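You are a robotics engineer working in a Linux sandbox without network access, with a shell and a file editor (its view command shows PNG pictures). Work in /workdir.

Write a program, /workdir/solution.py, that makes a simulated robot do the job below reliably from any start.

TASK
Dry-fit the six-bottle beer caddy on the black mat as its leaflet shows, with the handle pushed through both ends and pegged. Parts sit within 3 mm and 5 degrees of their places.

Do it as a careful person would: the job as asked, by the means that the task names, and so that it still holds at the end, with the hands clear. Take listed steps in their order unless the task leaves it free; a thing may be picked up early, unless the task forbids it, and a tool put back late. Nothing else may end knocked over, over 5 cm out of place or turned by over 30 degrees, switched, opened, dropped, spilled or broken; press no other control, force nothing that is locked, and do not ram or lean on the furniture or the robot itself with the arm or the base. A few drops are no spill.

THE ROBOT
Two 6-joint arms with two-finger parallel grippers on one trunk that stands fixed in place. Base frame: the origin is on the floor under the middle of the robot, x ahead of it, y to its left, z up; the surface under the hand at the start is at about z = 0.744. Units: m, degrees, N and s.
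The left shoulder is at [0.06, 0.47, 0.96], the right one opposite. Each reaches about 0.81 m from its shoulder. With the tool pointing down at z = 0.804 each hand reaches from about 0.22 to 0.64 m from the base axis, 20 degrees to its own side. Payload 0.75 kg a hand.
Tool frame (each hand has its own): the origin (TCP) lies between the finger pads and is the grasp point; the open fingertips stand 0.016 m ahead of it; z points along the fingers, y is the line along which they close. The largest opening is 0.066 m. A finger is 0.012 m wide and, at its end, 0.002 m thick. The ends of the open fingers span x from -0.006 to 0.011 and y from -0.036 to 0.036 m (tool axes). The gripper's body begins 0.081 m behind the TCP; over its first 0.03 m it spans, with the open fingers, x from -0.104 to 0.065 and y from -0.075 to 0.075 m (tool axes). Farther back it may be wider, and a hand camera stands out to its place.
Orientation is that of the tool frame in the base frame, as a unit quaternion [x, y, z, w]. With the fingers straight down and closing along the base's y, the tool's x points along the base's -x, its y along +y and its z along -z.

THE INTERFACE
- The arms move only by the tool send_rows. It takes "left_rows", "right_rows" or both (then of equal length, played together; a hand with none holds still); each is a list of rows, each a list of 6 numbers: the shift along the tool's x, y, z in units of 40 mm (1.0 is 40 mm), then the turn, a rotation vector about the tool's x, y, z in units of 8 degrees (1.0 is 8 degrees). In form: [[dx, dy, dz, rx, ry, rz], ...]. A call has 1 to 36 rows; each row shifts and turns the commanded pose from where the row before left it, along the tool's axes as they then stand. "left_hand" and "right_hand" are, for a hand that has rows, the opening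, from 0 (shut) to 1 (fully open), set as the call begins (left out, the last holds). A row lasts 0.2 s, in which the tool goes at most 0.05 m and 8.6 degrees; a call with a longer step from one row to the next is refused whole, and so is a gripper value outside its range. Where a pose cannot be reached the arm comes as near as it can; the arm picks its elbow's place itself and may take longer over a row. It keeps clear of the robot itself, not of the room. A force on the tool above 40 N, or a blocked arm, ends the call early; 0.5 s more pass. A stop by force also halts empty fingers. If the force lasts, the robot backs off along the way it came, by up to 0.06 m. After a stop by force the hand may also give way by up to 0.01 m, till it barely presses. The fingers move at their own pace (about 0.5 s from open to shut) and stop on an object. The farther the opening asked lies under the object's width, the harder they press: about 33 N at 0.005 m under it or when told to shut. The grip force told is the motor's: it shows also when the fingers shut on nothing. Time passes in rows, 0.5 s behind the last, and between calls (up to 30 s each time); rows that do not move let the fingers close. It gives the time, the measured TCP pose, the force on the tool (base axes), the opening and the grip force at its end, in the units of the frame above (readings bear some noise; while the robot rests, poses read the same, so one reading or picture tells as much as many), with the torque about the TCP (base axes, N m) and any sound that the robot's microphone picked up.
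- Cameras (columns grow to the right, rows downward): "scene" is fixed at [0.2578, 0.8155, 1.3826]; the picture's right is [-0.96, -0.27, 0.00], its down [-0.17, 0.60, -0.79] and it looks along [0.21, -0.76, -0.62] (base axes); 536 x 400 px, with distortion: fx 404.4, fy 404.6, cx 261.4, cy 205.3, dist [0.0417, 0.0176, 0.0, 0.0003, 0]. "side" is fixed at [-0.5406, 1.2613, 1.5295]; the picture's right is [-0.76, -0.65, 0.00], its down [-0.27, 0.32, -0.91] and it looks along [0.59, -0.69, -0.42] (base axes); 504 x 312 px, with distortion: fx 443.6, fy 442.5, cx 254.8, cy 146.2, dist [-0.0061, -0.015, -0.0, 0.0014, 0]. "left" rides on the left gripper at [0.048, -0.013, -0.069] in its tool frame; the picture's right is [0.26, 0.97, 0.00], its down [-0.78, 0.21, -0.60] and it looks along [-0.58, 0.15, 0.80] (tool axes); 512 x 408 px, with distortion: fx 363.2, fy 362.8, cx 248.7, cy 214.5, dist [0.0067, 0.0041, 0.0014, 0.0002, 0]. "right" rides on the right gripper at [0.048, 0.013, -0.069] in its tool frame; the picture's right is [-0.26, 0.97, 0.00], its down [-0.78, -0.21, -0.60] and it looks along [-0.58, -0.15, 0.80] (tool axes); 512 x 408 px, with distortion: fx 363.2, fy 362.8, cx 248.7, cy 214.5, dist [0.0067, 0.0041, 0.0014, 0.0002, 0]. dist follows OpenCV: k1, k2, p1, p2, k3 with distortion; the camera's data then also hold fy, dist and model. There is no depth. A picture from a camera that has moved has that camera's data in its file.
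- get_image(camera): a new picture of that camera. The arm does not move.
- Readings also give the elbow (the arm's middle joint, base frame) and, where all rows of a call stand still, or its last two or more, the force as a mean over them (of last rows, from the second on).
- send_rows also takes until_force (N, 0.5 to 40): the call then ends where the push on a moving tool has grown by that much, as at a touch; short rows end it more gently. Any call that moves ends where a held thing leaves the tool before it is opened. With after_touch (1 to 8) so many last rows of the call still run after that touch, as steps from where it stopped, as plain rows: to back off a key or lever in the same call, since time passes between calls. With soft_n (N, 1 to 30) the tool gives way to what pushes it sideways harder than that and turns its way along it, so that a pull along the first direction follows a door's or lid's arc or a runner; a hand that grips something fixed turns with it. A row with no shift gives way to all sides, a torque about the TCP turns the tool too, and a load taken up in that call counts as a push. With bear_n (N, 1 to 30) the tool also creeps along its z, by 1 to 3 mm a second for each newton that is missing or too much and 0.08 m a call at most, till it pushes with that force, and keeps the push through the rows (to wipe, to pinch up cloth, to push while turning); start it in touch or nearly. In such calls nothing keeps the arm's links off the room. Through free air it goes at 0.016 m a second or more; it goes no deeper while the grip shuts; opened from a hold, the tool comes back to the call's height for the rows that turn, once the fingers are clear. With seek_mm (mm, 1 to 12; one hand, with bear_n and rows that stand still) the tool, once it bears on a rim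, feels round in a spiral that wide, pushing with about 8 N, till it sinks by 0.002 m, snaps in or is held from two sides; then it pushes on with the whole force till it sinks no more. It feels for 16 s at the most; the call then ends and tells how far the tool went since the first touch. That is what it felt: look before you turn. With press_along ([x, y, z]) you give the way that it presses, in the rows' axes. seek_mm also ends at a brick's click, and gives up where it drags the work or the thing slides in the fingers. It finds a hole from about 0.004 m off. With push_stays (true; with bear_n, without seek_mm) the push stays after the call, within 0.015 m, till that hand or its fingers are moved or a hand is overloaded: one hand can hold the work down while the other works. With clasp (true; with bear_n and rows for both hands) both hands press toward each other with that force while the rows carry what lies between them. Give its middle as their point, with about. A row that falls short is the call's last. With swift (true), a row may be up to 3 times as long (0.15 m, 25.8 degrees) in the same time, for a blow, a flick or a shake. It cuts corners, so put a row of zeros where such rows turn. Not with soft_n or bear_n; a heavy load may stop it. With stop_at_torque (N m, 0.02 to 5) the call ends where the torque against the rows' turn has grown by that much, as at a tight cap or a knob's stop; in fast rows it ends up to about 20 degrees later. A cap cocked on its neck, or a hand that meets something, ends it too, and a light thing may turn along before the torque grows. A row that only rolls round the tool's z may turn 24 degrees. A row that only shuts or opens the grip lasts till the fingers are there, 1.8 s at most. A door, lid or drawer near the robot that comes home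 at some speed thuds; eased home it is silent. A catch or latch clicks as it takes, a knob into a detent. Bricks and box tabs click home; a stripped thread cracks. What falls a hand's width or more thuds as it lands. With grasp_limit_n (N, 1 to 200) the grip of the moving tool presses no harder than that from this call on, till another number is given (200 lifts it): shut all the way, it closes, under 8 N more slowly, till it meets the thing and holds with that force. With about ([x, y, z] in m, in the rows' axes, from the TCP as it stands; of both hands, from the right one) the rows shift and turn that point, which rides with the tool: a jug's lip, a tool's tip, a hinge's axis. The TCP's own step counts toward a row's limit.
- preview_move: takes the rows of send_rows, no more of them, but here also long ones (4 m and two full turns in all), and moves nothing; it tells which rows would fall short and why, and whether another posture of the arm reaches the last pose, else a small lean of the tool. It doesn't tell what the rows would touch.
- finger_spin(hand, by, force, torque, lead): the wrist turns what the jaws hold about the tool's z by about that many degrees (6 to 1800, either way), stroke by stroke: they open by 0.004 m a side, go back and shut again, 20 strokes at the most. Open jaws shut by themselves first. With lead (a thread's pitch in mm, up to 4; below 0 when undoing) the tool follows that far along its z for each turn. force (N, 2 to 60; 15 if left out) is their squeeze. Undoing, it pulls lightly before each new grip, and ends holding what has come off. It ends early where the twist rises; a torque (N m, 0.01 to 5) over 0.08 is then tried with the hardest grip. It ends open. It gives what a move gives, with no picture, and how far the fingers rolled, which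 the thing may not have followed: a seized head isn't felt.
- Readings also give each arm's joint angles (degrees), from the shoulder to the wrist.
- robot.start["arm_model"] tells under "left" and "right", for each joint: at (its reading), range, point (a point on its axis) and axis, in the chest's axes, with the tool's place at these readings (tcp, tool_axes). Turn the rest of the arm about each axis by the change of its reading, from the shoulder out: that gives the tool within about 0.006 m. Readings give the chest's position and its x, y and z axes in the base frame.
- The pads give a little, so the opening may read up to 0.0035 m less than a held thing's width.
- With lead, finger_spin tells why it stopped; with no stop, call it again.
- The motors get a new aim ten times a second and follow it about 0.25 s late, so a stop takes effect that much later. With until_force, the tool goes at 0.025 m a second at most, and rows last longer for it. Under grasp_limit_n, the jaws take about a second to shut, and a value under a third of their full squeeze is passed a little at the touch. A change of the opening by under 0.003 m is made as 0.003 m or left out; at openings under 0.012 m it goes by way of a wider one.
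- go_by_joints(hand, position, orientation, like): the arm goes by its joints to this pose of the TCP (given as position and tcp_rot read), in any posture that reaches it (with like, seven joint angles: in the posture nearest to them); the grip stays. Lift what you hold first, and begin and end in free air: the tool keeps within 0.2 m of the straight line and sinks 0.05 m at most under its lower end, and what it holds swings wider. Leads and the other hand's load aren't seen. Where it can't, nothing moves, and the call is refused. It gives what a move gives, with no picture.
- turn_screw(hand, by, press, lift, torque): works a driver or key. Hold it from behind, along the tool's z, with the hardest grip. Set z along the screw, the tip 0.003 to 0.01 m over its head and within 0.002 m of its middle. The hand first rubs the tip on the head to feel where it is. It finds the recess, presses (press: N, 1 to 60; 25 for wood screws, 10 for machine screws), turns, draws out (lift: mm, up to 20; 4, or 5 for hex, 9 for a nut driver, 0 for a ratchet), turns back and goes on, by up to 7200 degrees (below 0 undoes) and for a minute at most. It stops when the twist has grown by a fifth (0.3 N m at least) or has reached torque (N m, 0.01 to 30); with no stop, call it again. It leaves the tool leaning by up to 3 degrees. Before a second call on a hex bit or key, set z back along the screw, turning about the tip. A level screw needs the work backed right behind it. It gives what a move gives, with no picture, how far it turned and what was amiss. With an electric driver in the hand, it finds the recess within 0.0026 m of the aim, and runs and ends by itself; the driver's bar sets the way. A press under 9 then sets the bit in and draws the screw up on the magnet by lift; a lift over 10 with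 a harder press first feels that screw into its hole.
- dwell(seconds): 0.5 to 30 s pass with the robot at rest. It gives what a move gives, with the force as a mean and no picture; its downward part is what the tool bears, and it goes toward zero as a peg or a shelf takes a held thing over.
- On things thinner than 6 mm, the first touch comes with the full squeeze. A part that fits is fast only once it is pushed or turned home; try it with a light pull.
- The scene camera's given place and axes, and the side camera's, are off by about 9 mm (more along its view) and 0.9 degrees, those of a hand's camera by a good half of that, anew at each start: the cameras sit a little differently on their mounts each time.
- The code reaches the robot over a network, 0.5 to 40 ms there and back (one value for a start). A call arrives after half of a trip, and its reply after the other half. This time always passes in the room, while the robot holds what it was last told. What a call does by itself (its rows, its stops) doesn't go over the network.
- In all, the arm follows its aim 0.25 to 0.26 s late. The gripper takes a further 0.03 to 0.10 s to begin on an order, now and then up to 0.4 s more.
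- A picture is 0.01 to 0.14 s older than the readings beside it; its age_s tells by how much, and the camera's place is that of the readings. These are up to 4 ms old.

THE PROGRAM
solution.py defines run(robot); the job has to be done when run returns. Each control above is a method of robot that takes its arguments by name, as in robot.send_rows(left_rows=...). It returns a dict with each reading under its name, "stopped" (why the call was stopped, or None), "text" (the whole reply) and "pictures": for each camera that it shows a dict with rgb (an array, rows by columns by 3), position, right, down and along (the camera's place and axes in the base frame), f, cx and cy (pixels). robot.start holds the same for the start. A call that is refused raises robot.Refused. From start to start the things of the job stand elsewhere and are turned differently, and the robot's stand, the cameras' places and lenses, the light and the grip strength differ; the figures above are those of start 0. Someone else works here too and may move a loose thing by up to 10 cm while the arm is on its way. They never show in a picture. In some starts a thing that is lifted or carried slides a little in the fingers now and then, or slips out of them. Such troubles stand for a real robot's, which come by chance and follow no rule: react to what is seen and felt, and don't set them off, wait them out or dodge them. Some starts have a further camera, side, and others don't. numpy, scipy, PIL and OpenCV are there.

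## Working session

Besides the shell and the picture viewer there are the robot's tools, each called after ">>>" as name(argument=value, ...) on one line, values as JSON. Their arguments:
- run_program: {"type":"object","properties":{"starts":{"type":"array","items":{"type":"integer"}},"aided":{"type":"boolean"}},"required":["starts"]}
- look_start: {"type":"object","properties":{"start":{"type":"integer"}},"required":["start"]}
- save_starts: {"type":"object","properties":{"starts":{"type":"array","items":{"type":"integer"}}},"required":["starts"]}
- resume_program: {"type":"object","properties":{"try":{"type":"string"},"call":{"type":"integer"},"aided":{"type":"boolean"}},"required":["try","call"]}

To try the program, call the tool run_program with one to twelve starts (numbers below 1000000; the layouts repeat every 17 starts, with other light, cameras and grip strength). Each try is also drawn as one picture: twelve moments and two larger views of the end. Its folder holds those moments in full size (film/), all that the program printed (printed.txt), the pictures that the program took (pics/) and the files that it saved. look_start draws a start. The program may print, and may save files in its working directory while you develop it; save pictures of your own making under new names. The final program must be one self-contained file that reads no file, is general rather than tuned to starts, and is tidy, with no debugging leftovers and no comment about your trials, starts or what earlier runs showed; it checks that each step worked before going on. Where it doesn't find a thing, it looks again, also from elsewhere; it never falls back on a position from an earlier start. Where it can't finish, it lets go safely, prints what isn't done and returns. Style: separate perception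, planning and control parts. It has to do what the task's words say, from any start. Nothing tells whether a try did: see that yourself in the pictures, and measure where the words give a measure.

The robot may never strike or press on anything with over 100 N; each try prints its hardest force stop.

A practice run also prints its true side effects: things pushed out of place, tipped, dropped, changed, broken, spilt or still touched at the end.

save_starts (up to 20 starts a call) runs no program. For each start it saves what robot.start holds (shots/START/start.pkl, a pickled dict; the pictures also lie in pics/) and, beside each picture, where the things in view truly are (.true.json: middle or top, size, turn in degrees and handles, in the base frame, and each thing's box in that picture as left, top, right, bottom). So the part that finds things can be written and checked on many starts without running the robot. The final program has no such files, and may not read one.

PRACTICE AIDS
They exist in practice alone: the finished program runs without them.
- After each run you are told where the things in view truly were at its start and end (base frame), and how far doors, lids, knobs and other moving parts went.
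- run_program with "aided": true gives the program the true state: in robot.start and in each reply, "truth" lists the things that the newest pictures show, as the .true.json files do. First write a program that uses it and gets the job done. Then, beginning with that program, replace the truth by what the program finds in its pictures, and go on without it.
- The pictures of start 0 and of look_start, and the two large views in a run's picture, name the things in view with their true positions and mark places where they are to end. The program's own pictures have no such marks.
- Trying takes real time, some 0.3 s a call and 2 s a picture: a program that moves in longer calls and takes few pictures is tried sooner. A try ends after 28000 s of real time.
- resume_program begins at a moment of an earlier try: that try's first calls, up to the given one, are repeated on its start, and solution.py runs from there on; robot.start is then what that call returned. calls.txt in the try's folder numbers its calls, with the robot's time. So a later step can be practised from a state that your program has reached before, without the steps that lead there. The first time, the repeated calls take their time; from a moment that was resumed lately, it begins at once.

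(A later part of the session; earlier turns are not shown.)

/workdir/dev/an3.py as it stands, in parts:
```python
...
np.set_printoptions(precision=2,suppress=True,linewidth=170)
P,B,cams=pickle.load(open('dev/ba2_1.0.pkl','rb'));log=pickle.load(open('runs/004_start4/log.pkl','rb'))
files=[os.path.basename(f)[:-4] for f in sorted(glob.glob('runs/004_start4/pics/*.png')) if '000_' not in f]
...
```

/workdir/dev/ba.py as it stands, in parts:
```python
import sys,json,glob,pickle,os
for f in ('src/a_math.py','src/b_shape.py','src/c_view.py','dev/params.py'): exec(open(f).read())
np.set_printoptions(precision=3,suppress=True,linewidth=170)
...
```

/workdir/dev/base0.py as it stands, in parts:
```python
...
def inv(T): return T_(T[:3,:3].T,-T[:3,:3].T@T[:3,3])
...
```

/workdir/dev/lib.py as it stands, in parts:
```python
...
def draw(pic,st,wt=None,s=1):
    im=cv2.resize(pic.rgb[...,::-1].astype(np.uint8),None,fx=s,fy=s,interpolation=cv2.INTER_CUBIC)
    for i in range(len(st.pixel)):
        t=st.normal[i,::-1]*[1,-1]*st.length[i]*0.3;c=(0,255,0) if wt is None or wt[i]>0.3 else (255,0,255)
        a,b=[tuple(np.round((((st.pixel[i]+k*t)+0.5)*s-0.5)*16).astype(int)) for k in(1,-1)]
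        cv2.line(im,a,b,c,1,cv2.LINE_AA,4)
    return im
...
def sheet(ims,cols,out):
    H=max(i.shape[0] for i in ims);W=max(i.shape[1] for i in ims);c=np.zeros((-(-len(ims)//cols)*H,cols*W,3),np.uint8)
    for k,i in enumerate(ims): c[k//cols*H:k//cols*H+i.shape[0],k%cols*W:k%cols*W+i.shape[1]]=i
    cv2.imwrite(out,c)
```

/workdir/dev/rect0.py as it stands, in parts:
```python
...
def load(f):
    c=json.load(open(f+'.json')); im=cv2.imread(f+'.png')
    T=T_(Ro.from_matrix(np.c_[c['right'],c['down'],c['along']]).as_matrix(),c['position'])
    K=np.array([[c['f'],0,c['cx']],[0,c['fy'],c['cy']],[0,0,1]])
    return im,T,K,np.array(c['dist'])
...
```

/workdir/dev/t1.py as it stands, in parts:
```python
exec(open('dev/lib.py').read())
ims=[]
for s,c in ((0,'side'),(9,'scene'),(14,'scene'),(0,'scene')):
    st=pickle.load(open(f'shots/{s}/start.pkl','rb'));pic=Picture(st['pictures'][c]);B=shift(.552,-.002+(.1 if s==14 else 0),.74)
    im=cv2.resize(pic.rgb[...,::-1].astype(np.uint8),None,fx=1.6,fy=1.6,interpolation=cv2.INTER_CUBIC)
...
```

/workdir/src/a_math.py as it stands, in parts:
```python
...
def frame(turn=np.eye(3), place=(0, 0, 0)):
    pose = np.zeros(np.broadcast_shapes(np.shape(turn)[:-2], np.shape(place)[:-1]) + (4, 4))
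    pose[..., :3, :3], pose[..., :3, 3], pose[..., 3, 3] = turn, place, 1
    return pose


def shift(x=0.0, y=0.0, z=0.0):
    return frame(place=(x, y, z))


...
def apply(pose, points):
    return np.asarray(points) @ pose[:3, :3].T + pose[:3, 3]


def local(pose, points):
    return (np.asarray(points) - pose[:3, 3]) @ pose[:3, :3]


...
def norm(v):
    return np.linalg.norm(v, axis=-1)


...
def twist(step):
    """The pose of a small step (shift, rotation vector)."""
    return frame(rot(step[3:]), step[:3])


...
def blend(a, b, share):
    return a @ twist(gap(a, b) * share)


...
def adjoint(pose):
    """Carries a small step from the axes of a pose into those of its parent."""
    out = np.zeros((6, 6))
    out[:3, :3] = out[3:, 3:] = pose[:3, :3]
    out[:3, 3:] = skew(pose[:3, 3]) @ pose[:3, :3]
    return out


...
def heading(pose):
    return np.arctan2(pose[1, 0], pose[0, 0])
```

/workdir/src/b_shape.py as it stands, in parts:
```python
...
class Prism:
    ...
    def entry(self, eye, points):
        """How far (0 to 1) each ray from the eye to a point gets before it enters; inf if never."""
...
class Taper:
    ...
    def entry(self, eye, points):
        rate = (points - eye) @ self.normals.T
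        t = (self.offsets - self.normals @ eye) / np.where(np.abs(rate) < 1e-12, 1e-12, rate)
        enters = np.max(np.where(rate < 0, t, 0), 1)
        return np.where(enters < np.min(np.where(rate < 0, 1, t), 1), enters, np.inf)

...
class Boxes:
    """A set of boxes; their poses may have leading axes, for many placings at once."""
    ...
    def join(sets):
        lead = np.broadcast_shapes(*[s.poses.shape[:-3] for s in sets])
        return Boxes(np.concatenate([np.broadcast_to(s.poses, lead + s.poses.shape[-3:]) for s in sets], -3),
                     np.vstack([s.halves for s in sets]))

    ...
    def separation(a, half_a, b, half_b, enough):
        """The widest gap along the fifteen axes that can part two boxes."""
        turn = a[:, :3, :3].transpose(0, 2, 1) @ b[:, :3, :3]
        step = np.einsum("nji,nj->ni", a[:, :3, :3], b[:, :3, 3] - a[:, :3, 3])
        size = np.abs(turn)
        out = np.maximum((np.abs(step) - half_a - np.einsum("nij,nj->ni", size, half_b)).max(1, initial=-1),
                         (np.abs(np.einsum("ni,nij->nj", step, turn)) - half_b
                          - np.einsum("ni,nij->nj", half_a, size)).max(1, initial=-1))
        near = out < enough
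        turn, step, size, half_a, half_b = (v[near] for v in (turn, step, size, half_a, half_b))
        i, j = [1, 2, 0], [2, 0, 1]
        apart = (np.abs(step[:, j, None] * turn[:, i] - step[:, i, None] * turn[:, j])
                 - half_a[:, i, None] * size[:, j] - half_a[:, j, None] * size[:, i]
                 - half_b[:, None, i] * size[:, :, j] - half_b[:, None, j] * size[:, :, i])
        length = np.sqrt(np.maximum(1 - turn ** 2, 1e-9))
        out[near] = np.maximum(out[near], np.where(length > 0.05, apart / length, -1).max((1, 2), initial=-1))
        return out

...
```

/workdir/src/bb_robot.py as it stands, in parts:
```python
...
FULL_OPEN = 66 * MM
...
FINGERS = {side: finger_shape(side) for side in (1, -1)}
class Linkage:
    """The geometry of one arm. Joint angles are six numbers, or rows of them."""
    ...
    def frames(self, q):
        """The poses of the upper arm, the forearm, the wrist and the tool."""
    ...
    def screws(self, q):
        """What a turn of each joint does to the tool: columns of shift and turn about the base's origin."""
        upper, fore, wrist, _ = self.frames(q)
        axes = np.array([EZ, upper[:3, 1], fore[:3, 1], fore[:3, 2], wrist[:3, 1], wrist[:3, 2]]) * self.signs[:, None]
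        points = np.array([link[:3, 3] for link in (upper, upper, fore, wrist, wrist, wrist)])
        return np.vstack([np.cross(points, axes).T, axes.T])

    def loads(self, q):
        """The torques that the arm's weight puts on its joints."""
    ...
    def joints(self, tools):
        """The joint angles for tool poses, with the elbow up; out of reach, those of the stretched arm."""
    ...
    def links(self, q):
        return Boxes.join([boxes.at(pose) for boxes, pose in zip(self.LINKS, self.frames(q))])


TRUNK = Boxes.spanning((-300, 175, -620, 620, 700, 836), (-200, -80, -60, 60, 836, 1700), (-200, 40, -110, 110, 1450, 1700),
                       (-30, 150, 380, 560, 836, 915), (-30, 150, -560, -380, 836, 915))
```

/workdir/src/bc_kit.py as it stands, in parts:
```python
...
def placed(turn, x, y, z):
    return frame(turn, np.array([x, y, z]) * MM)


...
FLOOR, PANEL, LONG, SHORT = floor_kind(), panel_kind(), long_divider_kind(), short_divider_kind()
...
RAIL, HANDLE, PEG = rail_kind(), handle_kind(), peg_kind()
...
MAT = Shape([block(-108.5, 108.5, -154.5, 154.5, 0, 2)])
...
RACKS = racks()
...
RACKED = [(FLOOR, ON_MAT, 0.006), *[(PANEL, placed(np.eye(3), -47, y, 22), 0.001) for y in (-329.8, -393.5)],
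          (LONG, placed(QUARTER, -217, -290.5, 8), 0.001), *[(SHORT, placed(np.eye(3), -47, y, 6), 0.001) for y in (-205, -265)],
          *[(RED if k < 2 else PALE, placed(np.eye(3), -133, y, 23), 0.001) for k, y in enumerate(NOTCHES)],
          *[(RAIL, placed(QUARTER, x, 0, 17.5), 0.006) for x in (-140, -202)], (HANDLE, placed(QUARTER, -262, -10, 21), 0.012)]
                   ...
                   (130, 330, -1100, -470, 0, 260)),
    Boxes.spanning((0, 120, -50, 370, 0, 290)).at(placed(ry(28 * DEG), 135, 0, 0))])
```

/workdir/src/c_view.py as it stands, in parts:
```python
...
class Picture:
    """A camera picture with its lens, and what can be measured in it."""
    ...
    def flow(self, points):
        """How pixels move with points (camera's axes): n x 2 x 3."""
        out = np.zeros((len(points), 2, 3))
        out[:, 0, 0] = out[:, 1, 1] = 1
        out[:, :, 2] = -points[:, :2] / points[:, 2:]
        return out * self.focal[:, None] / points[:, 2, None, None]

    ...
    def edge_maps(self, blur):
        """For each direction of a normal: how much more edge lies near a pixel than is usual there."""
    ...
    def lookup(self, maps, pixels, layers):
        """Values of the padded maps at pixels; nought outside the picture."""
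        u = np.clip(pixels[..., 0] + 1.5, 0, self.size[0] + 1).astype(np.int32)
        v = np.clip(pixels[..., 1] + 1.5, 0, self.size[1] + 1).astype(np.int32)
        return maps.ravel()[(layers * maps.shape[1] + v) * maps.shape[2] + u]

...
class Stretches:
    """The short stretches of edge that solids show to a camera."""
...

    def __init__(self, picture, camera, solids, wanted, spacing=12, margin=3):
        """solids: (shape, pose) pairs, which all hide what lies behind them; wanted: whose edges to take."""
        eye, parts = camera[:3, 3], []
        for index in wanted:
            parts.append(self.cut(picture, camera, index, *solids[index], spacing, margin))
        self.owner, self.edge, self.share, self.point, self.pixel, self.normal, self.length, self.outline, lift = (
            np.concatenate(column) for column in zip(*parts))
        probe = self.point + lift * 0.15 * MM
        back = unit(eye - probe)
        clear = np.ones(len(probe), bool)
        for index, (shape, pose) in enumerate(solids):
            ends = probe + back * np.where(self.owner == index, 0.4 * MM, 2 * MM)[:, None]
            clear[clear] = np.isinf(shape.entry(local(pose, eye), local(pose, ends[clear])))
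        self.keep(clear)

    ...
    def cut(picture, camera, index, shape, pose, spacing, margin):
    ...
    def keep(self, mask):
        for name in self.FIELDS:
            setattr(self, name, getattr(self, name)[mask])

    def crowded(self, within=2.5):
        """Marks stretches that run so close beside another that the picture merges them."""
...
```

View /workdir/v/a.png

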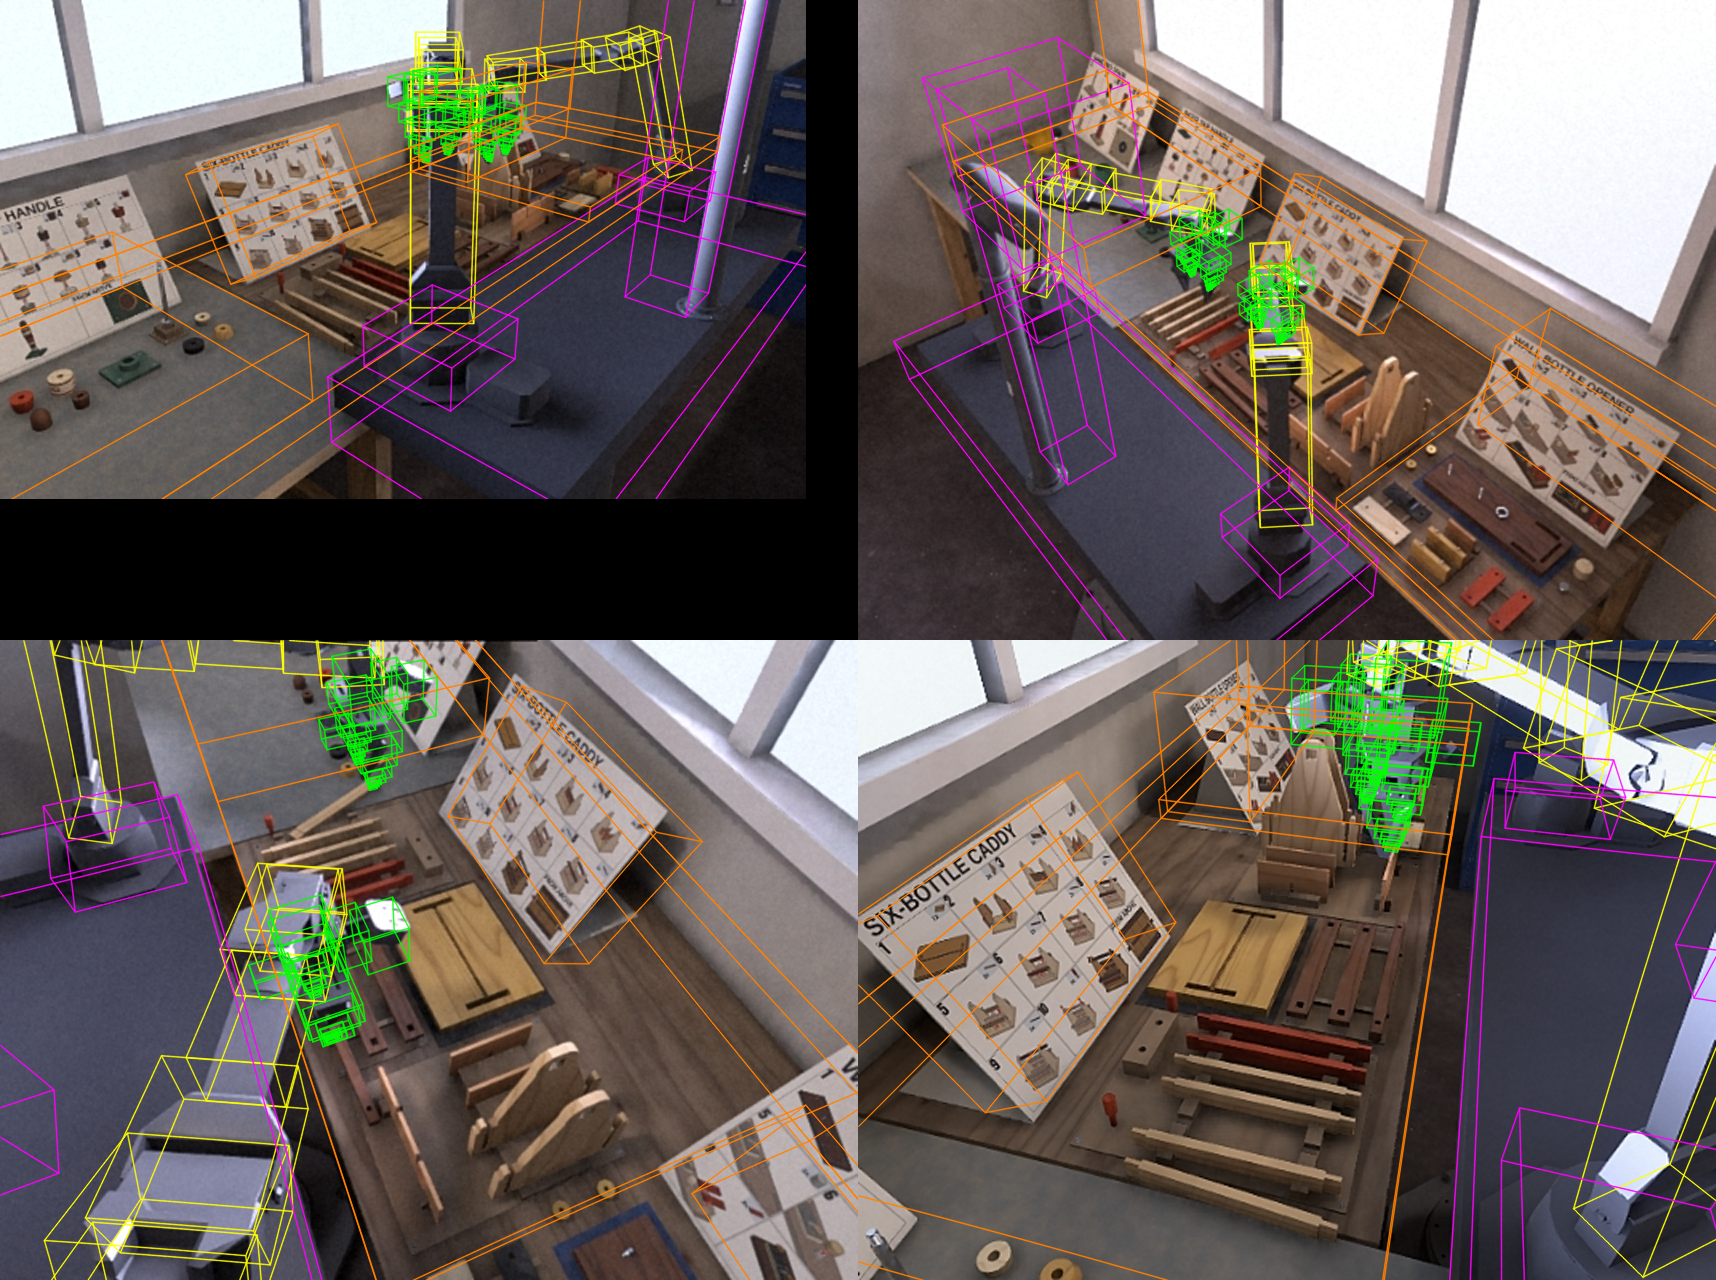

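```bash
cd /workdir && python3 - <<'E'
s=open('src/bb_robot.py').read()
s=s.replace("(-300, 175, -620, 620, 700, 836), (-200, -80, -60, 60, 836, 1700)","(-300, 188, -620, 620, 700, 836), (-260, -140, -60, 60, 836, 1700)")
open('src/bb_robot.py','w').write(s)
s=open('src/bc_kit.py').read()
s=s.replace("(0, 120, -50, 370, 0, 290)).at(placed(ry(28 * DEG), 135, 0, 0))","(0, 120, -50, 400, 0, 295)).at(placed(ry(28 * DEG), 128, 0, 0))")
open('src/bc_kit.py','w').write(s)
s=open('src/c_view.py').read()
s=s.replace('''    def __init__(self, picture, camera, solids, wanted, spacing=12, margin=3):
        """solids: (shape, pose) pairs, which all hide what lies behind them; wanted: whose edges to take."""
        eye, parts = camera[:3, 3], []
        for index in wanted:
            parts.append(self.cut(picture, camera, index, *solids[index], spacing, margin))
''','''    def __init__(self, picture, camera, solids, wanted, screens, spacing=12, margin=3):
        """solids: (shape, pose) pairs; wanted: whose edges to take; screens: boxes that also hide things."""
        eye = camera[:3, 3]
        parts = [self.cut(picture, camera, index, *solids[index], spacing, margin) for index in wanted]
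''')
s=s.replace("clear = np.ones(len(probe), bool)","clear = np.isinf(screens.entry(eye, probe + back * 2 * MM))")
s=s.replace('''            ends = probe + back * np.where(self.owner == index, 0.4 * MM, 2 * MM)[:, None]
            clear[clear] = np.isinf(shape.entry(local(pose, eye), local(pose, ends[clear])))
''','''            rows = np.flatnonzero(clear & (norm(np.cross(back, apply(pose, shape.middle) - eye)) < shape.radius))
            if len(rows):
                ends = probe[rows] + back[rows] * np.where(self.owner[rows] == index, 0.4 * MM, 2 * MM)[:, None]
                clear[rows] = np.isinf(shape.entry(local(pose, eye), local(pose, ends)))
''')
open('src/c_view.py','w').write(s)
E
cat > src/d_belief.py <<'E'


# ---------------------------------------------------------------- perception: what is believed, and how surely

def spread(place, turn):
    """Standard deviations of a small step from those of its shift (mm) and turn (degrees)."""
    return np.r_[np.broadcast_to(place, 3) * MM, np.broadcast_to(turn, 3) * DEG]


class Belief:
    """One Kalman filter over the errors of everything that is estimated."""

    def __init__(self):
        self.cov = np.zeros((0, 0))
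        self.members = []

    def add(self, member, deviations):
        first = len(self.cov)
        self.cov = np.pad(self.cov, (0, len(deviations)))
        slot = slice(first, len(self.cov))
        self.cov[slot, slot] = np.diag(np.square(deviations))
        self.members.append(member)
        return slot

    def correct(self, step):
        for member in self.members:
            member.correct(step[member.slot])

    def save(self):
        return self.cov.copy(), [member.value.copy() for member in self.members]

    def restore(self, saved):
        self.cov = saved[0].copy()
        for member, value in zip(self.members, saved[1]):
            member.value = value.copy()

    def gain(self, rows, weights):
        """The columns that the rows touch, and the matrix that turns their weighted sum into a correction."""
        used = np.flatnonzero(np.any(rows != 0, 0))
        info = (rows[:, used].T * weights) @ rows[:, used]
        return used, info, self.cov[:, used] @ np.linalg.inv(np.eye(len(used)) + info @ self.cov[np.ix_(used, used)])

    def narrowed(self, rows, weights):
        """The covariance after measurements with these rows and weights."""
        used, info, gain = self.gain(rows, weights)
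        cov = self.cov - gain @ info @ self.cov[used]
        return (cov + cov.T) / 2

    def measure(self, rows, misses, deviations):
        weights = 1 / np.square(deviations)
        used, _, gain = self.gain(rows, weights)
        self.correct(gain @ (rows[:, used].T @ (weights * misses)))
        self.cov = self.narrowed(rows, weights)


class Lens:
    """The errors of a camera's focal length (as a share) and of its centre (pixels)."""

    def __init__(self, belief):
        self.value = np.zeros(3)
        self.slot = belief.add(self, [0.008, 2.0, 2.0])

    def correct(self, step):
        self.value = self.value + step


class Frame:
    """Something rigid. Its value is its pose in its parent's axes."""

    def __init__(self, belief, parent, value, deviations):
        self.belief, self.parent, self.value = belief, parent, value
        self.slot = belief.add(self, deviations)

    def correct(self, step):
        self.value = self.value @ twist(step)

    @property
    def pose(self):
        return self.value if self.parent is None else self.parent.pose @ self.value

    def motion(self):
        """How each error moves this frame: rows of shift and turn about the base's origin."""
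        out = np.zeros((6, len(self.belief.cov))) if self.parent is None else self.parent.motion()
        out[:, self.slot] = adjoint(self.pose)
        return out

    def against(self, other, at):
        """How each error moves this frame against another, in the axes of the pose 'at'."""
        return adjoint(inv(at)) @ (self.motion() - other.motion())

    def doubt(self, other, at=None):
        """Standard deviations of this frame's place and turn against another."""
        rows = self.against(other, self.pose if at is None else at)
        return np.sqrt(np.abs(np.sum(rows @ self.belief.cov * rows, 1)))

    def attach(self, parent):
        """From now on this frame moves with another parent."""
        change = np.eye(len(self.belief.cov))
        change[self.slot] = self.against(parent, self.pose)
        self.belief.cov = change @ self.belief.cov @ change.T
        self.parent, self.value = parent, inv(parent.pose) @ self.pose

    def disturb(self, deviations, at=None):
        """Adds doubt, given in the axes of the pose 'at'."""
        carry = np.eye(6) if at is None else adjoint(inv(self.pose) @ at)
        self.belief.cov[self.slot, self.slot] += carry * np.square(deviations) @ carry.T

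    def reset(self, pose, deviations):
        """Forgets what was known: the frame is at about this pose."""
        self.value = inv(self.parent.pose) @ pose
        self.belief.cov[self.slot] = self.belief.cov[:, self.slot] = 0
        self.disturb(deviations)

    def constrain(self, other, at, misses, deviations):
        """Takes in that this frame has to move by the misses against another, where the deviation is finite."""
        known = np.isfinite(deviations)
        self.belief.measure(self.against(other, at)[known], np.asarray(misses)[known], deviations[known])


class Body(Frame):
    """A solid in the scene. A part also has a kind."""

    def __init__(self, belief, parent, value, deviations, shape, kind=None):
        super().__init__(belief, parent, value, deviations)
        self.shape, self.kind = shape, kind
        self.loose = False  # it may have moved against its neighbours since it was last seen
        self.lost = False

    @property
    def boxes(self):
        return self.shape.boxes.at(self.pose)


class Hand(Frame):
    """A tool frame. Its value is a wobble on top of the joints' readings, offsets and give under load."""

    WOBBLE, PLAY = spread(0.7, 0.12), np.array([0.12, 0.15, 0.15, 0.25, 0.25, 0.25]) * DEG

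    class Joints:
        def __init__(self, belief, linkage):
            self.belief, self.linkage, self.value = belief, linkage, np.zeros(18)
            self.slot = belief.add(self, np.r_[np.array([0.8, 1.0, 1.2, 2, 2, 2]) * DEG, Hand.PLAY,
                                               np.array([0, 0.1, 0.15, 0.5, 0.5, 0.5]) * DEG])
            self.read = np.zeros(6)

        def correct(self, step):
            self.value = self.value + step

        def mix(self, read):
            return np.hstack([np.eye(6), np.eye(6), np.diag(self.linkage.loads(read))])

        def true(self, read):
            return read + self.mix(read) @ self.value

        def state(self):
            key = (self.read.tobytes(), self.value.tobytes())
            if getattr(self, "key", None) != key:
                q = self.true(self.read)
                self.key, self.known = key, (q, self.linkage.tool(q), self.linkage.screws(q) @ self.mix(self.read))
            return self.known

        @property
        def pose(self):
            return self.state()[1]

        def motion(self):
            out = np.zeros((6, len(self.belief.cov)))
            out[:, self.slot] = self.state()[2]
            return out

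    def __init__(self, belief, name):
        self.name, self.linkage = name, Linkage(name)
        super().__init__(belief, Hand.Joints(belief, self.linkage), np.eye(4), self.WOBBLE)
        self.opening = FULL_OPEN

    @property
    def q(self):
        """The joint angles that the arm truly has."""
        return self.parent.state()[0]

    def reading_for(self, q):
        """What the joints read when the tool is truly where the angles q put it."""
        q = self.linkage.joints(self.linkage.tool(q) @ inv(self.value))
        return q - (self.parent.true(q) - q)

    def follow(self, reply):
        """Takes in a reading. The farther the arm has moved, the less its old wobble tells."""
        read = np.delete(reply[self.name + "_joint angles"], 2) * DEG
        tool = self.linkage.tool(read)
        told = frame(Rotation.from_quat(reply[self.name + "_tcp_rot"]).as_matrix(), reply[self.name + "_position"])
        rows = np.vstack([adjoint(inv(tool)) @ self.linkage.screws(read) / spread(0.06, 0.035)[:, None], np.eye(6) / (0.03 * DEG)])
        read = read + np.linalg.lstsq(rows, np.r_[gap(tool, told) / spread(0.06, 0.035), np.zeros(6)], rcond=None)[0]
        travel = max(norm(read - self.parent.read) - 0.15 * DEG, 0)
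        self.parent.read, self.opening = read, max(reply[self.name + "_gripper_width"], 0)
        self.forget(np.exp(-travel / 0.6))

    def forget(self, kept):
        play = np.arange(6, 12) + self.parent.slot.start
        index, cov = np.r_[play, self.slot], self.belief.cov
        cov[index] *= kept
        cov[:, index] *= kept
        cov[index, index] += (1 - kept ** 2) * np.r_[self.PLAY, self.WOBBLE] ** 2
        self.parent.value[6:12] *= kept
        self.value = blend(np.eye(4), self.value, kept)

    def fingers(self):
        return [(shape, self.pose @ shift(y=side * self.opening / 2)) for side, shape in FINGERS.items()]


class Camera(Frame):
    def __init__(self, belief, parent, value):
        super().__init__(belief, parent, value, spread((6, 6, 10), 0.7) if parent is None else spread((3, 3, 8), 0.55))
        self.lens = Lens(belief)


class World:
    """The robot, the bench and the parts, as far as they are known."""

    def __init__(self, start):
        self.belief = Belief()
        self.hands = {name: Hand(self.belief, name) for name in HANDS}
        self.follow(start)
        self.cameras, self.pictures = {}, {name: Picture(data) for name, data in start["pictures"].items()}
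        for name, picture in self.pictures.items():
            hand = self.hands.get(name)
            self.cameras[name] = Camera(self.belief, hand, inv(hand.pose) @ picture.told if hand else picture.told)
        self.bench, self.bodies = None, []

    def follow(self, reply):
        for hand in self.hands.values():
            hand.follow(reply)

    def furnish(self, bench):
        """Expects the racks, and the parts in them, on a bench at about this pose."""
        self.bench = Frame(self.belief, None, bench, spread((10, 10, 3), (0.15, 0.15, 1)))
        self.mat = Body(self.belief, self.bench, np.eye(4), spread((5, 5, 0.2), (0.02, 0.02, 2)), MAT)
        self.bodies = [Body(self.belief, self.bench, np.eye(4), spread((1, 1, 0.3), 0.05), shape) for shape in RACKS]
        self.bodies.append(self.mat)
        self.mat.loose = True
        for kind, pose, play in RACKED:
            part = Body(self.belief, self.bench, pose, spread(0.3, 0.2), kind.shape, kind)
            part.disturb(spread((play / MM, play / MM, 0), (0, 0, play * 350)), at=frame(place=part.pose[:3, 3]))
            part.loose = play > 2 * MM
            self.bodies.append(part)
        for _ in PEG.places:
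            self.bodies.append(Body(self.belief, self.bench, np.eye(4), spread(1, 1), PEG.shape, PEG))
            self.bodies[-1].lost = True
        self.floor = self.parts(FLOOR)[0]

    def parts(self, kind=None):
        return [body for body in self.bodies if body.kind and kind in (None, body.kind)]

    def present(self):
        return [body for body in self.bodies if not body.lost]

    def held(self, hand):
        return next((body for body in self.bodies if body.parent is hand), None)
E
cat > src/e_track.py <<'E'


# ---------------------------------------------------------------- perception: matching edges

class Sighting:
    """One picture, set against what the world is believed to be."""

    def __init__(self, world, name, picture):
        self.world, self.belief, self.picture = world, world.belief, picture
        self.camera = world.cameras[name]
        self.focal, self.centre = picture.focal.copy(), picture.centre.copy()
        self.rng = np.random.default_rng(0)
        self.support = {}

    def solids(self):
        """What can be seen: (frame, shape, pose) of the bodies and the fingers, and the boxes of the arms."""
        solids = [(body, body.shape, body.pose) for body in self.world.present()]
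        screens = []
        for hand in self.world.hands.values():
            solids += [(hand, shape, pose) for shape, pose in hand.fingers()]
            if hand is not self.camera.parent:
                screens += [hand.linkage.hand(hand.opening).at(hand.pose), hand.linkage.links(hand.q)]
        return solids, Boxes.join(screens)

    def stretches(self, frames, spacing=12, margin=3):
        """The visible edges of some frames, and how each error moves their pixels (n x 2 x errors)."""
        lens, picture, eye = self.camera.lens, self.picture, self.camera.pose
        picture.focal, picture.centre = self.focal * (1 + lens.value[0]), self.centre + lens.value[1:]
        solids, screens = self.solids()
        wanted = [k for k, solid in enumerate(solids) if solid[0] in frames]
        seen = Stretches(picture, eye, [solid[1:] for solid in solids], wanted, screens, spacing, margin)
        seen.edge = seen.edge + 1000 * seen.owner
        pull = picture.flow(local(eye, seen.point)) @ eye[:3, :3].T
        pull = np.concatenate([pull, np.cross(seen.point[:, None], pull)], 2)
        rows, own = np.zeros((len(pull), 2, len(self.belief.cov))), self.camera.motion()
        for k in np.unique(seen.owner):
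            rows[seen.owner == k] = pull[seen.owner == k] @ (solids[k][0].motion() - own)
        rows[:, :, lens.slot] = np.dstack([seen.pixel - picture.centre, np.tile(np.eye(2), (len(pull), 1, 1))])
        seen.owner = np.array([frames.index(solids[k][0]) for k in seen.owner], int)
        return seen, rows

    def worth(self, seen, trust=1.0):
        """The weight of each stretch: those of one edge share its bias."""
        trust = trust * np.minimum(seen.length / 10, 1) * np.where(seen.crowded(), 0.15, 1)
        _, edge = np.unique(seen.edge, return_inverse=True)
        scale = self.picture.focal[0] / norm(seen.point - self.camera.pose[:3, 3])
        bias = 0.3 ** 2 + (0.2 * MM * scale) ** 2
        return trust / (0.4 ** 2 + bias * np.bincount(edge, trust)[edge] / 2)

    def search(self, frames, start, blur):
        """The correction that lays the edges best on those of the picture, and its lead over any other."""
        seen, rows = self.stretches(frames, spacing=20, margin=-25 if blur > 3 else 0)
        if len(rows) < 4:
            return start, 0.0
        picked = self.rng.permutation(len(rows))[:220]
        seen.keep(picked)
        rows = rows[picked]
        used = np.flatnonzero(np.any(rows != 0, (0, 1)))
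        values, vectors = np.linalg.eigh(self.belief.cov[np.ix_(used, used)])
        whiten = vectors[:, values > 1e-14] / np.sqrt(values[values > 1e-14])
        root = self.belief.cov[:, used] @ whiten
        _, sizes, modes = np.linalg.svd(rows.reshape(-1, len(root)) @ root / np.sqrt(len(rows)), full_matrices=False)
        count = min(np.sum(sizes > 1.0), 7)
        if count == 0:
            return start, np.inf
        sizes, now, modes = sizes[:count], modes[:count] @ whiten.T @ start[used], root @ modes[:count].T
        moves = (rows.reshape(-1, len(root)) @ modes).T.astype(np.float32)
        maps, layers = self.picture.edge_maps(blur), self.picture.layers(seen.normal)
        weights, pixels = (seen.length / 20).astype(np.float32), seen.pixel.astype(np.float32)

        def score(steps):
            shifted = pixels + (steps.astype(np.float32) @ moves).reshape(len(steps), -1, 2)
            return self.picture.lookup(maps, shifted, layers) @ weights - 0.3 * np.sum((steps + now) ** 2, 1)

        width = np.ones(count) * 1.2 if blur > 3 else np.minimum(1.2, 3 / sizes)
        number = int(np.clip(150 * np.prod(np.maximum(width * sizes / blur, 1)), 600, 16000))
        steps = self.rng.normal(size=(number, count)) * width * self.rng.uniform(0.3, 1.2, (number, 1))
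        for jitter in (1.2, 0.8, 0.5, 0.3):
            best = steps[np.argsort(-score(steps))[:50]]
            noise = self.rng.normal(size=(1000, count)) * np.minimum(jitter * blur / sizes, 0.4)
            steps = np.vstack([best, np.repeat(best, 20, 0) + noise])
        return start + modes @ steps[np.argmax(score(steps))], 1.0

    def refine(self, frames, start, sigmas):
        """The correction that fits the edges, with the rows, weights and matches behind it."""
        seen, rows = self.stretches(frames)
        if len(rows) < 4:
            return None
        rows = np.einsum("ni,nij->nj", seen.normal, rows)
        offsets, strengths = self.picture.steps(seen.pixel, seen.normal, seen.length, 8)
        step = start
        for sigma in sigmas:
            likely = strengths * np.exp(-0.5 * ((offsets - (rows @ (step - start))[:, None]) / sigma) ** 2)
            total = likely.sum(1)
            misses = np.sum(likely * offsets, 1) / np.maximum(total, 1e-9)
            weights = self.worth(seen, total / (total + 0.08)) / max(sigma, 1) ** 2
            used, _, gain = self.belief.gain(rows, weights)
            step = gain @ (rows[:, used].T @ (weights * (misses + rows @ start)))
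        near = np.abs(offsets - (rows @ (step - start))[:, None])
        seen.hit = np.max(strengths * np.exp(-0.5 * (near / 0.9) ** 2), 1)
        seen.chance = np.sum(strengths * ((near > 2.5) & (near < 8)), 1) * 2.25 / 11
        return step, rows, weights, seen

    def lay(self, frames):
        """Fits the frames' edges to the picture. Keeps the result if the picture bears it out."""
        saved, step = self.belief.save(), np.zeros(len(self.belief.cov))

        def move_to(new):
            self.belief.restore(saved)
            self.belief.correct(new)
            return new

        for blur in (4, 2.5):
            step, lead = self.search(frames, step, blur)
            move_to(step)
            if np.isinf(lead):
                break
        for sigmas in ((2.5, 2, 1.5), (1.5, 1.1, 0.9, 0.8)):
            fitted = self.refine(frames, step, sigmas)
            if fitted is None:
                move_to(0 * step)
                return False
            step, rows, weights, seen = fitted
            move_to(step)
        for k, body in enumerate(frames):
            mine = seen.length * (seen.owner == k)
            self.support[body] = (mine.sum(), mine @ (seen.hit - seen.chance) / max(mine.sum(), 1))
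        self.surprise = step @ np.linalg.lstsq(saved[0], step, rcond=1e-14)[0]
        if seen.length @ (seen.hit - seen.chance) < 0.2 * seen.length.sum() + 15:
            move_to(0 * step)
            return False
        self.belief.cov = self.belief.narrowed(rows, weights)
        return True

    def absorb(self):
        """Takes in the bodies that stand firmly together first, then the loose ones one by one."""
        bodies = self.world.present()
        seen, _ = self.stretches(bodies, spacing=25)
        amount = dict(zip(bodies, np.bincount(seen.owner, seen.length, len(bodies))))
        apart = [body for body in bodies if body.loose or isinstance(body.parent, Hand)]
        groups = [[body] for body in apart] + [[body for body in bodies if body not in apart and amount[body] > 0]]
        for group in sorted(groups, key=lambda group: -sum(amount[body] for body in group)):
            if sum(amount[body] for body in group) > 60:
                done = self.lay(group)
                self.report(group, done)
                if done and len(group) == 1 and self.support[group[0]][0] > 300:
                    group[0].loose = False

    def report(self, group, done):
        pass
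E
cat > dev/t2.py <<'E'
exec(open('dev/lib.py').read())
log=pickle.load(open('runs/004_start4/log.pkl','rb'))
W=World(log[0][3]);W.furnish(shift(.552,-.002,.74));ims=[]
def nm(b): return b.name if isinstance(b,Hand) else b.kind.name[:5] if b.kind else 'fix'
def rep(s,g,done): print('    ',done,'sur %.0f'%getattr(s,'surprise',-1),' '.join('%s %d/%.2f'%(nm(b),*s.support.get(b,(0,0))) for b in g))
Sighting.report=rep
def show(S,label):
    st,_=S.stretches(W.present()+[W.hands[h] for h in HANDS]);im=draw(S.picture,st);cv2.putText(im,label,(4,16),0,.5,(0,255,255));ims.append(im)
for h in HANDS:
    S=Sighting(W,h,W.pictures[h]);c=W.cameras[h];v0=c.value.copy();rep(S,[W.hands[h]],S.lay([W.hands[h]]));print(h,gap(v0,c.value)/spread(1,1),c.lens.value)
for h in ('scene',*HANDS):
    S=Sighting(W,h,Picture(log[0][3]['pictures'][h]));print(h);S.absorb();show(S,h)
for i,e in enumerate(log[1:]):
    if e[0]=='move': W.follow(e[3]);continue
    t=time.time();S=Sighting(W,e[1],Picture(e[3]['pictures'][e[1]]));print(i,e[1]);S.absorb();print('   t %.2f'%(time.time()-t));show(S,str(i))
for h in HANDS: print(h,W.hands[h].parent.value.reshape(3,6)/DEG,W.cameras[h].lens.value)
print(W.bench.pose)
for b in W.present(): print(nm(b),(inv(W.bench.pose)@b.pose)[:3,3]*1000,heading(b.value)/DEG,b.doubt(W.bench)/spread(1,1))
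sheet(ims[:16],4,'v/a.png');sheet(ims[16:],4,'v/b.png')
E
python3 dev/t2.py
```

```text
     True sur 7 left 1422/0.62
left [ 0.149  3.917 16.55   0.172  0.526  0.069] [-0.005  0.092 -0.091]
     True sur 12 right 1696/0.70
right [ 3.926 -8.624  5.742 -0.107  0.298 -0.449] [-0.001 -0.914  0.922]
scene
     True sur 16 fix 638/0.24 fix 462/0.28 fix 1084/0.44 end p 552/0.48 end p 829/0.42 long  399/0.47 short 224/0.45 short 105/0.49 red s 304/0.35 red s 189/0.43 pale  156/0.45 pale  142/0.46 pale  119/0.48 pale  87/0.42
     True sur 1 floor 830/0.50
     True sur 1 top r 351/0.32
     True sur 0 fix 299/0.38
     True sur 0 top r 355/0.35
     True sur 2 handl 243/0.46
left
     True sur 30 fix 1754/0.50 fix 256/0.65 floor 1372/0.63 red s 721/0.75 red s 757/0.76 pale  804/0.70 pale  601/0.70 pale  245/0.69 pale  116/0.63 top r 832/0.54 top r 370/0.54
     True sur 2 fix 511/0.64
right
     True sur 16 fix 289/0.57 fix 1764/0.55 fix 633/0.64 floor 1140/0.68 end p 788/0.51 end p 491/0.48 long  779/0.63 short 349/0.60 short 354/0.60 top r 822/0.54 top r 518/0.54
     False sur 16 handl 0/0.00
2 left
     True sur 15 fix 436/0.60 fix 609/0.61 fix 1140/0.75 floor 2643/0.61 top r 530/0.50
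   t 0.13
4 left
     True sur 15 fix 379/0.41 fix 203/0.57 fix 319/0.62 floor 2346/0.68 top r 272/0.64
   t 0.11
6 left
     True sur 3 fix 186/0.50 fix 203/0.54 floor 2320/0.62
   t 0.10
8 left
     True sur 10 fix 341/0.35 floor 322/0.34
   t 0.08
10 left
     True sur 14 fix 142/0.52 floor 83/0.58
   t 0.08
12 left
     True sur 0 fix 71/0.84
   t 0.07
14 left
   t 0.01
16 left
   t 0.01
18 left
     True sur 27 fix 1664/0.42 fix 680/0.59 floor 545/0.70 red s 627/0.68 red s 601/0.64 pale  456/0.78 pale  144/0.61
   t 0.13
20 left
     True sur 45 fix 1040/0.21 fix 325/0.18 fix 409/0.34 floor 1305/0.66 red s 826/0.77 red s 769/0.74 pale  845/0.79 top r 284/0.64
   t 0.14
23 left
     True sur 9 fix 2153/0.41 fix 330/0.23 floor 190/0.77 red s 1027/0.65 red s 554/0.65 pale  337/0.78 pale  164/0.75
   t 0.13
25 left
     True sur 26 fix 1433/0.59 fix 485/0.68 red s 864/0.51 red s 1009/0.81 pale  516/0.72 pale  551/0.73 top r 527/0.60
   t 0.13
27 left
     True sur 10 fix 596/0.63 fix 674/0.67 fix 285/0.15 floor 143/0.72 red s 430/0.58 red s 23/0.73 top r 888/0.68 top r 1423/0.73
     True sur 14 handl 538/0.26
   t 0.16
29 left
     True sur 9 fix 117/0.64 fix 997/0.42 fix 229/0.66 fix 805/0.66 floor 941/0.71 red s 49/-0.13 top r 1329/0.54 top r 1265/0.69 handl 672/0.06
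   t 0.15
31 left
     True sur 12 fix 82/0.52 end p 1736/0.47 end p 725/0.38 long  71/0.40 short 452/0.90 short 583/0.69
   t 0.12
33 left
     True sur 23 fix 1473/0.65 fix 131/0.86 floor 95/0.94 end p 509/0.48 end p 58/0.68 short 1086/0.52 short 523/0.65
   t 0.13
35 left
     True sur 17 fix 2330/0.57 fix 541/0.64 fix 738/0.77 floor 1464/0.49 red s 866/0.49 red s 847/0.76 pale  897/0.62 pale  834/0.71 pale  574/0.72 pale  430/0.79 top r 511/0.48 top r 181/0.61 handl 21/0.08
   t 0.18
37 right
     True sur 32 fix 902/0.62 fix 555/0.48 fix 131/0.68 floor 130/0.68 long  230/0.53 top r 841/0.75 top r 1160/0.56 handl 764/0.28
   t 0.13
39 right
     True sur 14 fix 11/0.62 fix 2479/0.34 fix 164/0.80 floor 418/0.53 end p 412/0.55 end p 55/0.49 long  1379/0.62 short 316/0.48 short 297/0.58 handl 113/0.39
   t 0.15
41 right
     True sur 4 fix 1469/0.50 end p 508/0.56 long  1379/0.60 short 131/0.63 short 30/0.38
   t 0.13
43 right
     True sur 9 fix 152/0.58 fix 1173/0.51 fix 197/0.55 floor 173/0.59 end p 1449/0.60 end p 789/0.75 long  643/0.70 short 237/0.46 short 394/0.61 top r 69/0.54
   t 0.15
45 right
     True sur 7 fix 47/0.00 fix 138/0.49 fix 1448/0.49 floor 298/0.55 end p 1129/0.49 end p 1625/0.54 long  671/0.55 short 95/0.85 top r 40/0.32 handl 96/0.37
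   t 0.16
47 right
     True sur 6 fix 56/0.63 fix 1681/0.45 end p 186/0.42 end p 1716/0.54 long  402/0.53 red s 48/0.26 pale  34/0.32 pale  23/0.51 top r 54/0.44 handl 48/0.24
   t 0.15
49 right
     True sur 3 fix 23/0.17 fix 91/0.38 fix 1614/0.42 end p 372/0.39 end p 1110/0.50 long  759/0.63 red s 38/0.28 pale  22/-0.14 pale  0/0.00 pale  23/0.20 pale  22/-0.29 top r 19/0.49 top r 105/0.56 handl 46/0.05
   t 0.16
51 right
     True sur 5 fix 90/0.24 fix 1832/0.37 end p 330/0.35 end p 967/0.52 long  372/0.62 red s 35/-0.04 red s 0/0.00 top r 35/0.64 top r 80/0.45 handl 50/0.41
   t 0.15
53 right
     True sur 4 fix 50/0.39 fix 103/0.25 fix 35/0.64 end p 477/0.46 end p 1908/0.56 long  401/0.53 red s 105/0.26 red s 40/0.01 pale  38/0.20 pale  36/0.30 pale  37/0.40 pale  36/0.28 top r 142/0.31 handl 130/0.29
   t 0.17
55 right
     True sur 5 fix 73/0.08 fix 441/0.56 fix 1056/0.48 fix 68/0.67 floor 331/0.39 end p 1086/0.46 end p 1658/0.54 long  474/0.55 short 167/0.47 short 44/0.62 top r 229/0.49 top r 269/0.54 handl 139/0.48
   t 0.17
57 right
     True sur 4 fix 412/0.65 fix 1259/0.48 fix 308/0.60 floor 170/0.79 end p 1014/0.53 end p 995/0.47 long  787/0.48 short 183/0.51 short 356/0.59 top r 297/0.54 top r 281/0.61
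   t 0.15
left [[-0.05  -0.332 -0.194  1.068 -1.837  0.188]
 [-0.101 -0.058 -0.028 -0.005  0.055 -0.151]
 [ 0.     0.034 -0.07   0.141 -0.211 -0.007]] [0.002 1.177 0.028]
right [[-0.056 -0.208  0.288 -1.211 -1.031 -0.104]
 [ 0.035  0.004 -0.038 -0.062  0.     0.012]
 [ 0.    -0.005 -0.025 -0.127 -0.067 -0.003]] [-0.001 -1.111 -0.96 ]
[[ 1.     0.007 -0.001  0.558]
 [-0.007  1.    -0.001 -0.006]
 [ 0.001  0.001  1.     0.741]
 [ 0.     0.     0.     1.   ]]
fix [ 0.137 -0.024 -0.187] -0.015164228230368903 [0.294 0.284 0.161 0.038 0.035 0.031]
fix [-0.031 -0.482  0.102] -0.006700953081157454 [0.289 0.296 0.159 0.034 0.041 0.035]
fix [-0.439 -0.633  0.077] 0.02106622936834229 [0.299 0.286 0.147 0.028 0.032 0.032]
fix [ 0.791 -0.304 -0.139] 0.03721986789111761 [0.29  0.288 0.108 0.018 0.019 0.044]
floor [ 0.276 -0.509 20.098] -90.024333052074 [0.285 0.287 0.103 0.054 0.035 0.039]
end p [ -46.809 -331.005   22.106] 0.04912602080381367 [0.33  0.291 0.127 0.043 0.042 0.049]
end p [ -46.808 -394.009   22.042] 0.1487662185478299 [0.346 0.292 0.141 0.043 0.04  0.048]
long  [-217.198 -291.168    7.685] 90.00620544571687 [0.294 0.321 0.131 0.067 0.046 0.038]
short [ -46.559 -205.643    5.98 ] 0.1106814021010307 [0.315 0.302 0.122 0.123 0.082 0.077]
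short [ -46.784 -265.755    5.975] 0.09620972369087415 [0.331 0.305 0.131 0.123 0.096 0.084]
red s [-133.193  187.381   23.294] -0.27247382849400303 [0.299 0.282 0.116 0.129 0.054 0.039]
red s [-133.078  229.202   23.45 ] -0.042791989084513565 [0.305 0.284 0.143 0.135 0.07  0.043]
pale  [-132.964  271.685   23.044] -0.12330214964205873 [0.313 0.286 0.153 0.13  0.075 0.049]
pale  [-133.071  313.963   23.07 ] -0.061827787235199466 [0.324 0.294 0.174 0.158 0.085 0.065]
pale  [-132.649  356.322   22.853] 0.14835193696544155 [0.422 0.316 0.257 0.189 0.174 0.123]
pale  [-133.574  398.392   22.902] -0.13933552103898525 [0.689 0.359 0.271 0.19  0.184 0.205]
top r [-139.939   -0.369   17.393] 90.0715532561873 [0.285 0.286 0.111 0.166 0.048 0.04 ]
top r [-202.193   -0.459   17.514] 90.03958169674628 [0.288 0.285 0.124 0.174 0.052 0.039]
handl [-255.589  -21.207   20.912] 93.53832642206645 [0.302 0.289 0.16  0.18  0.065 0.045]
```

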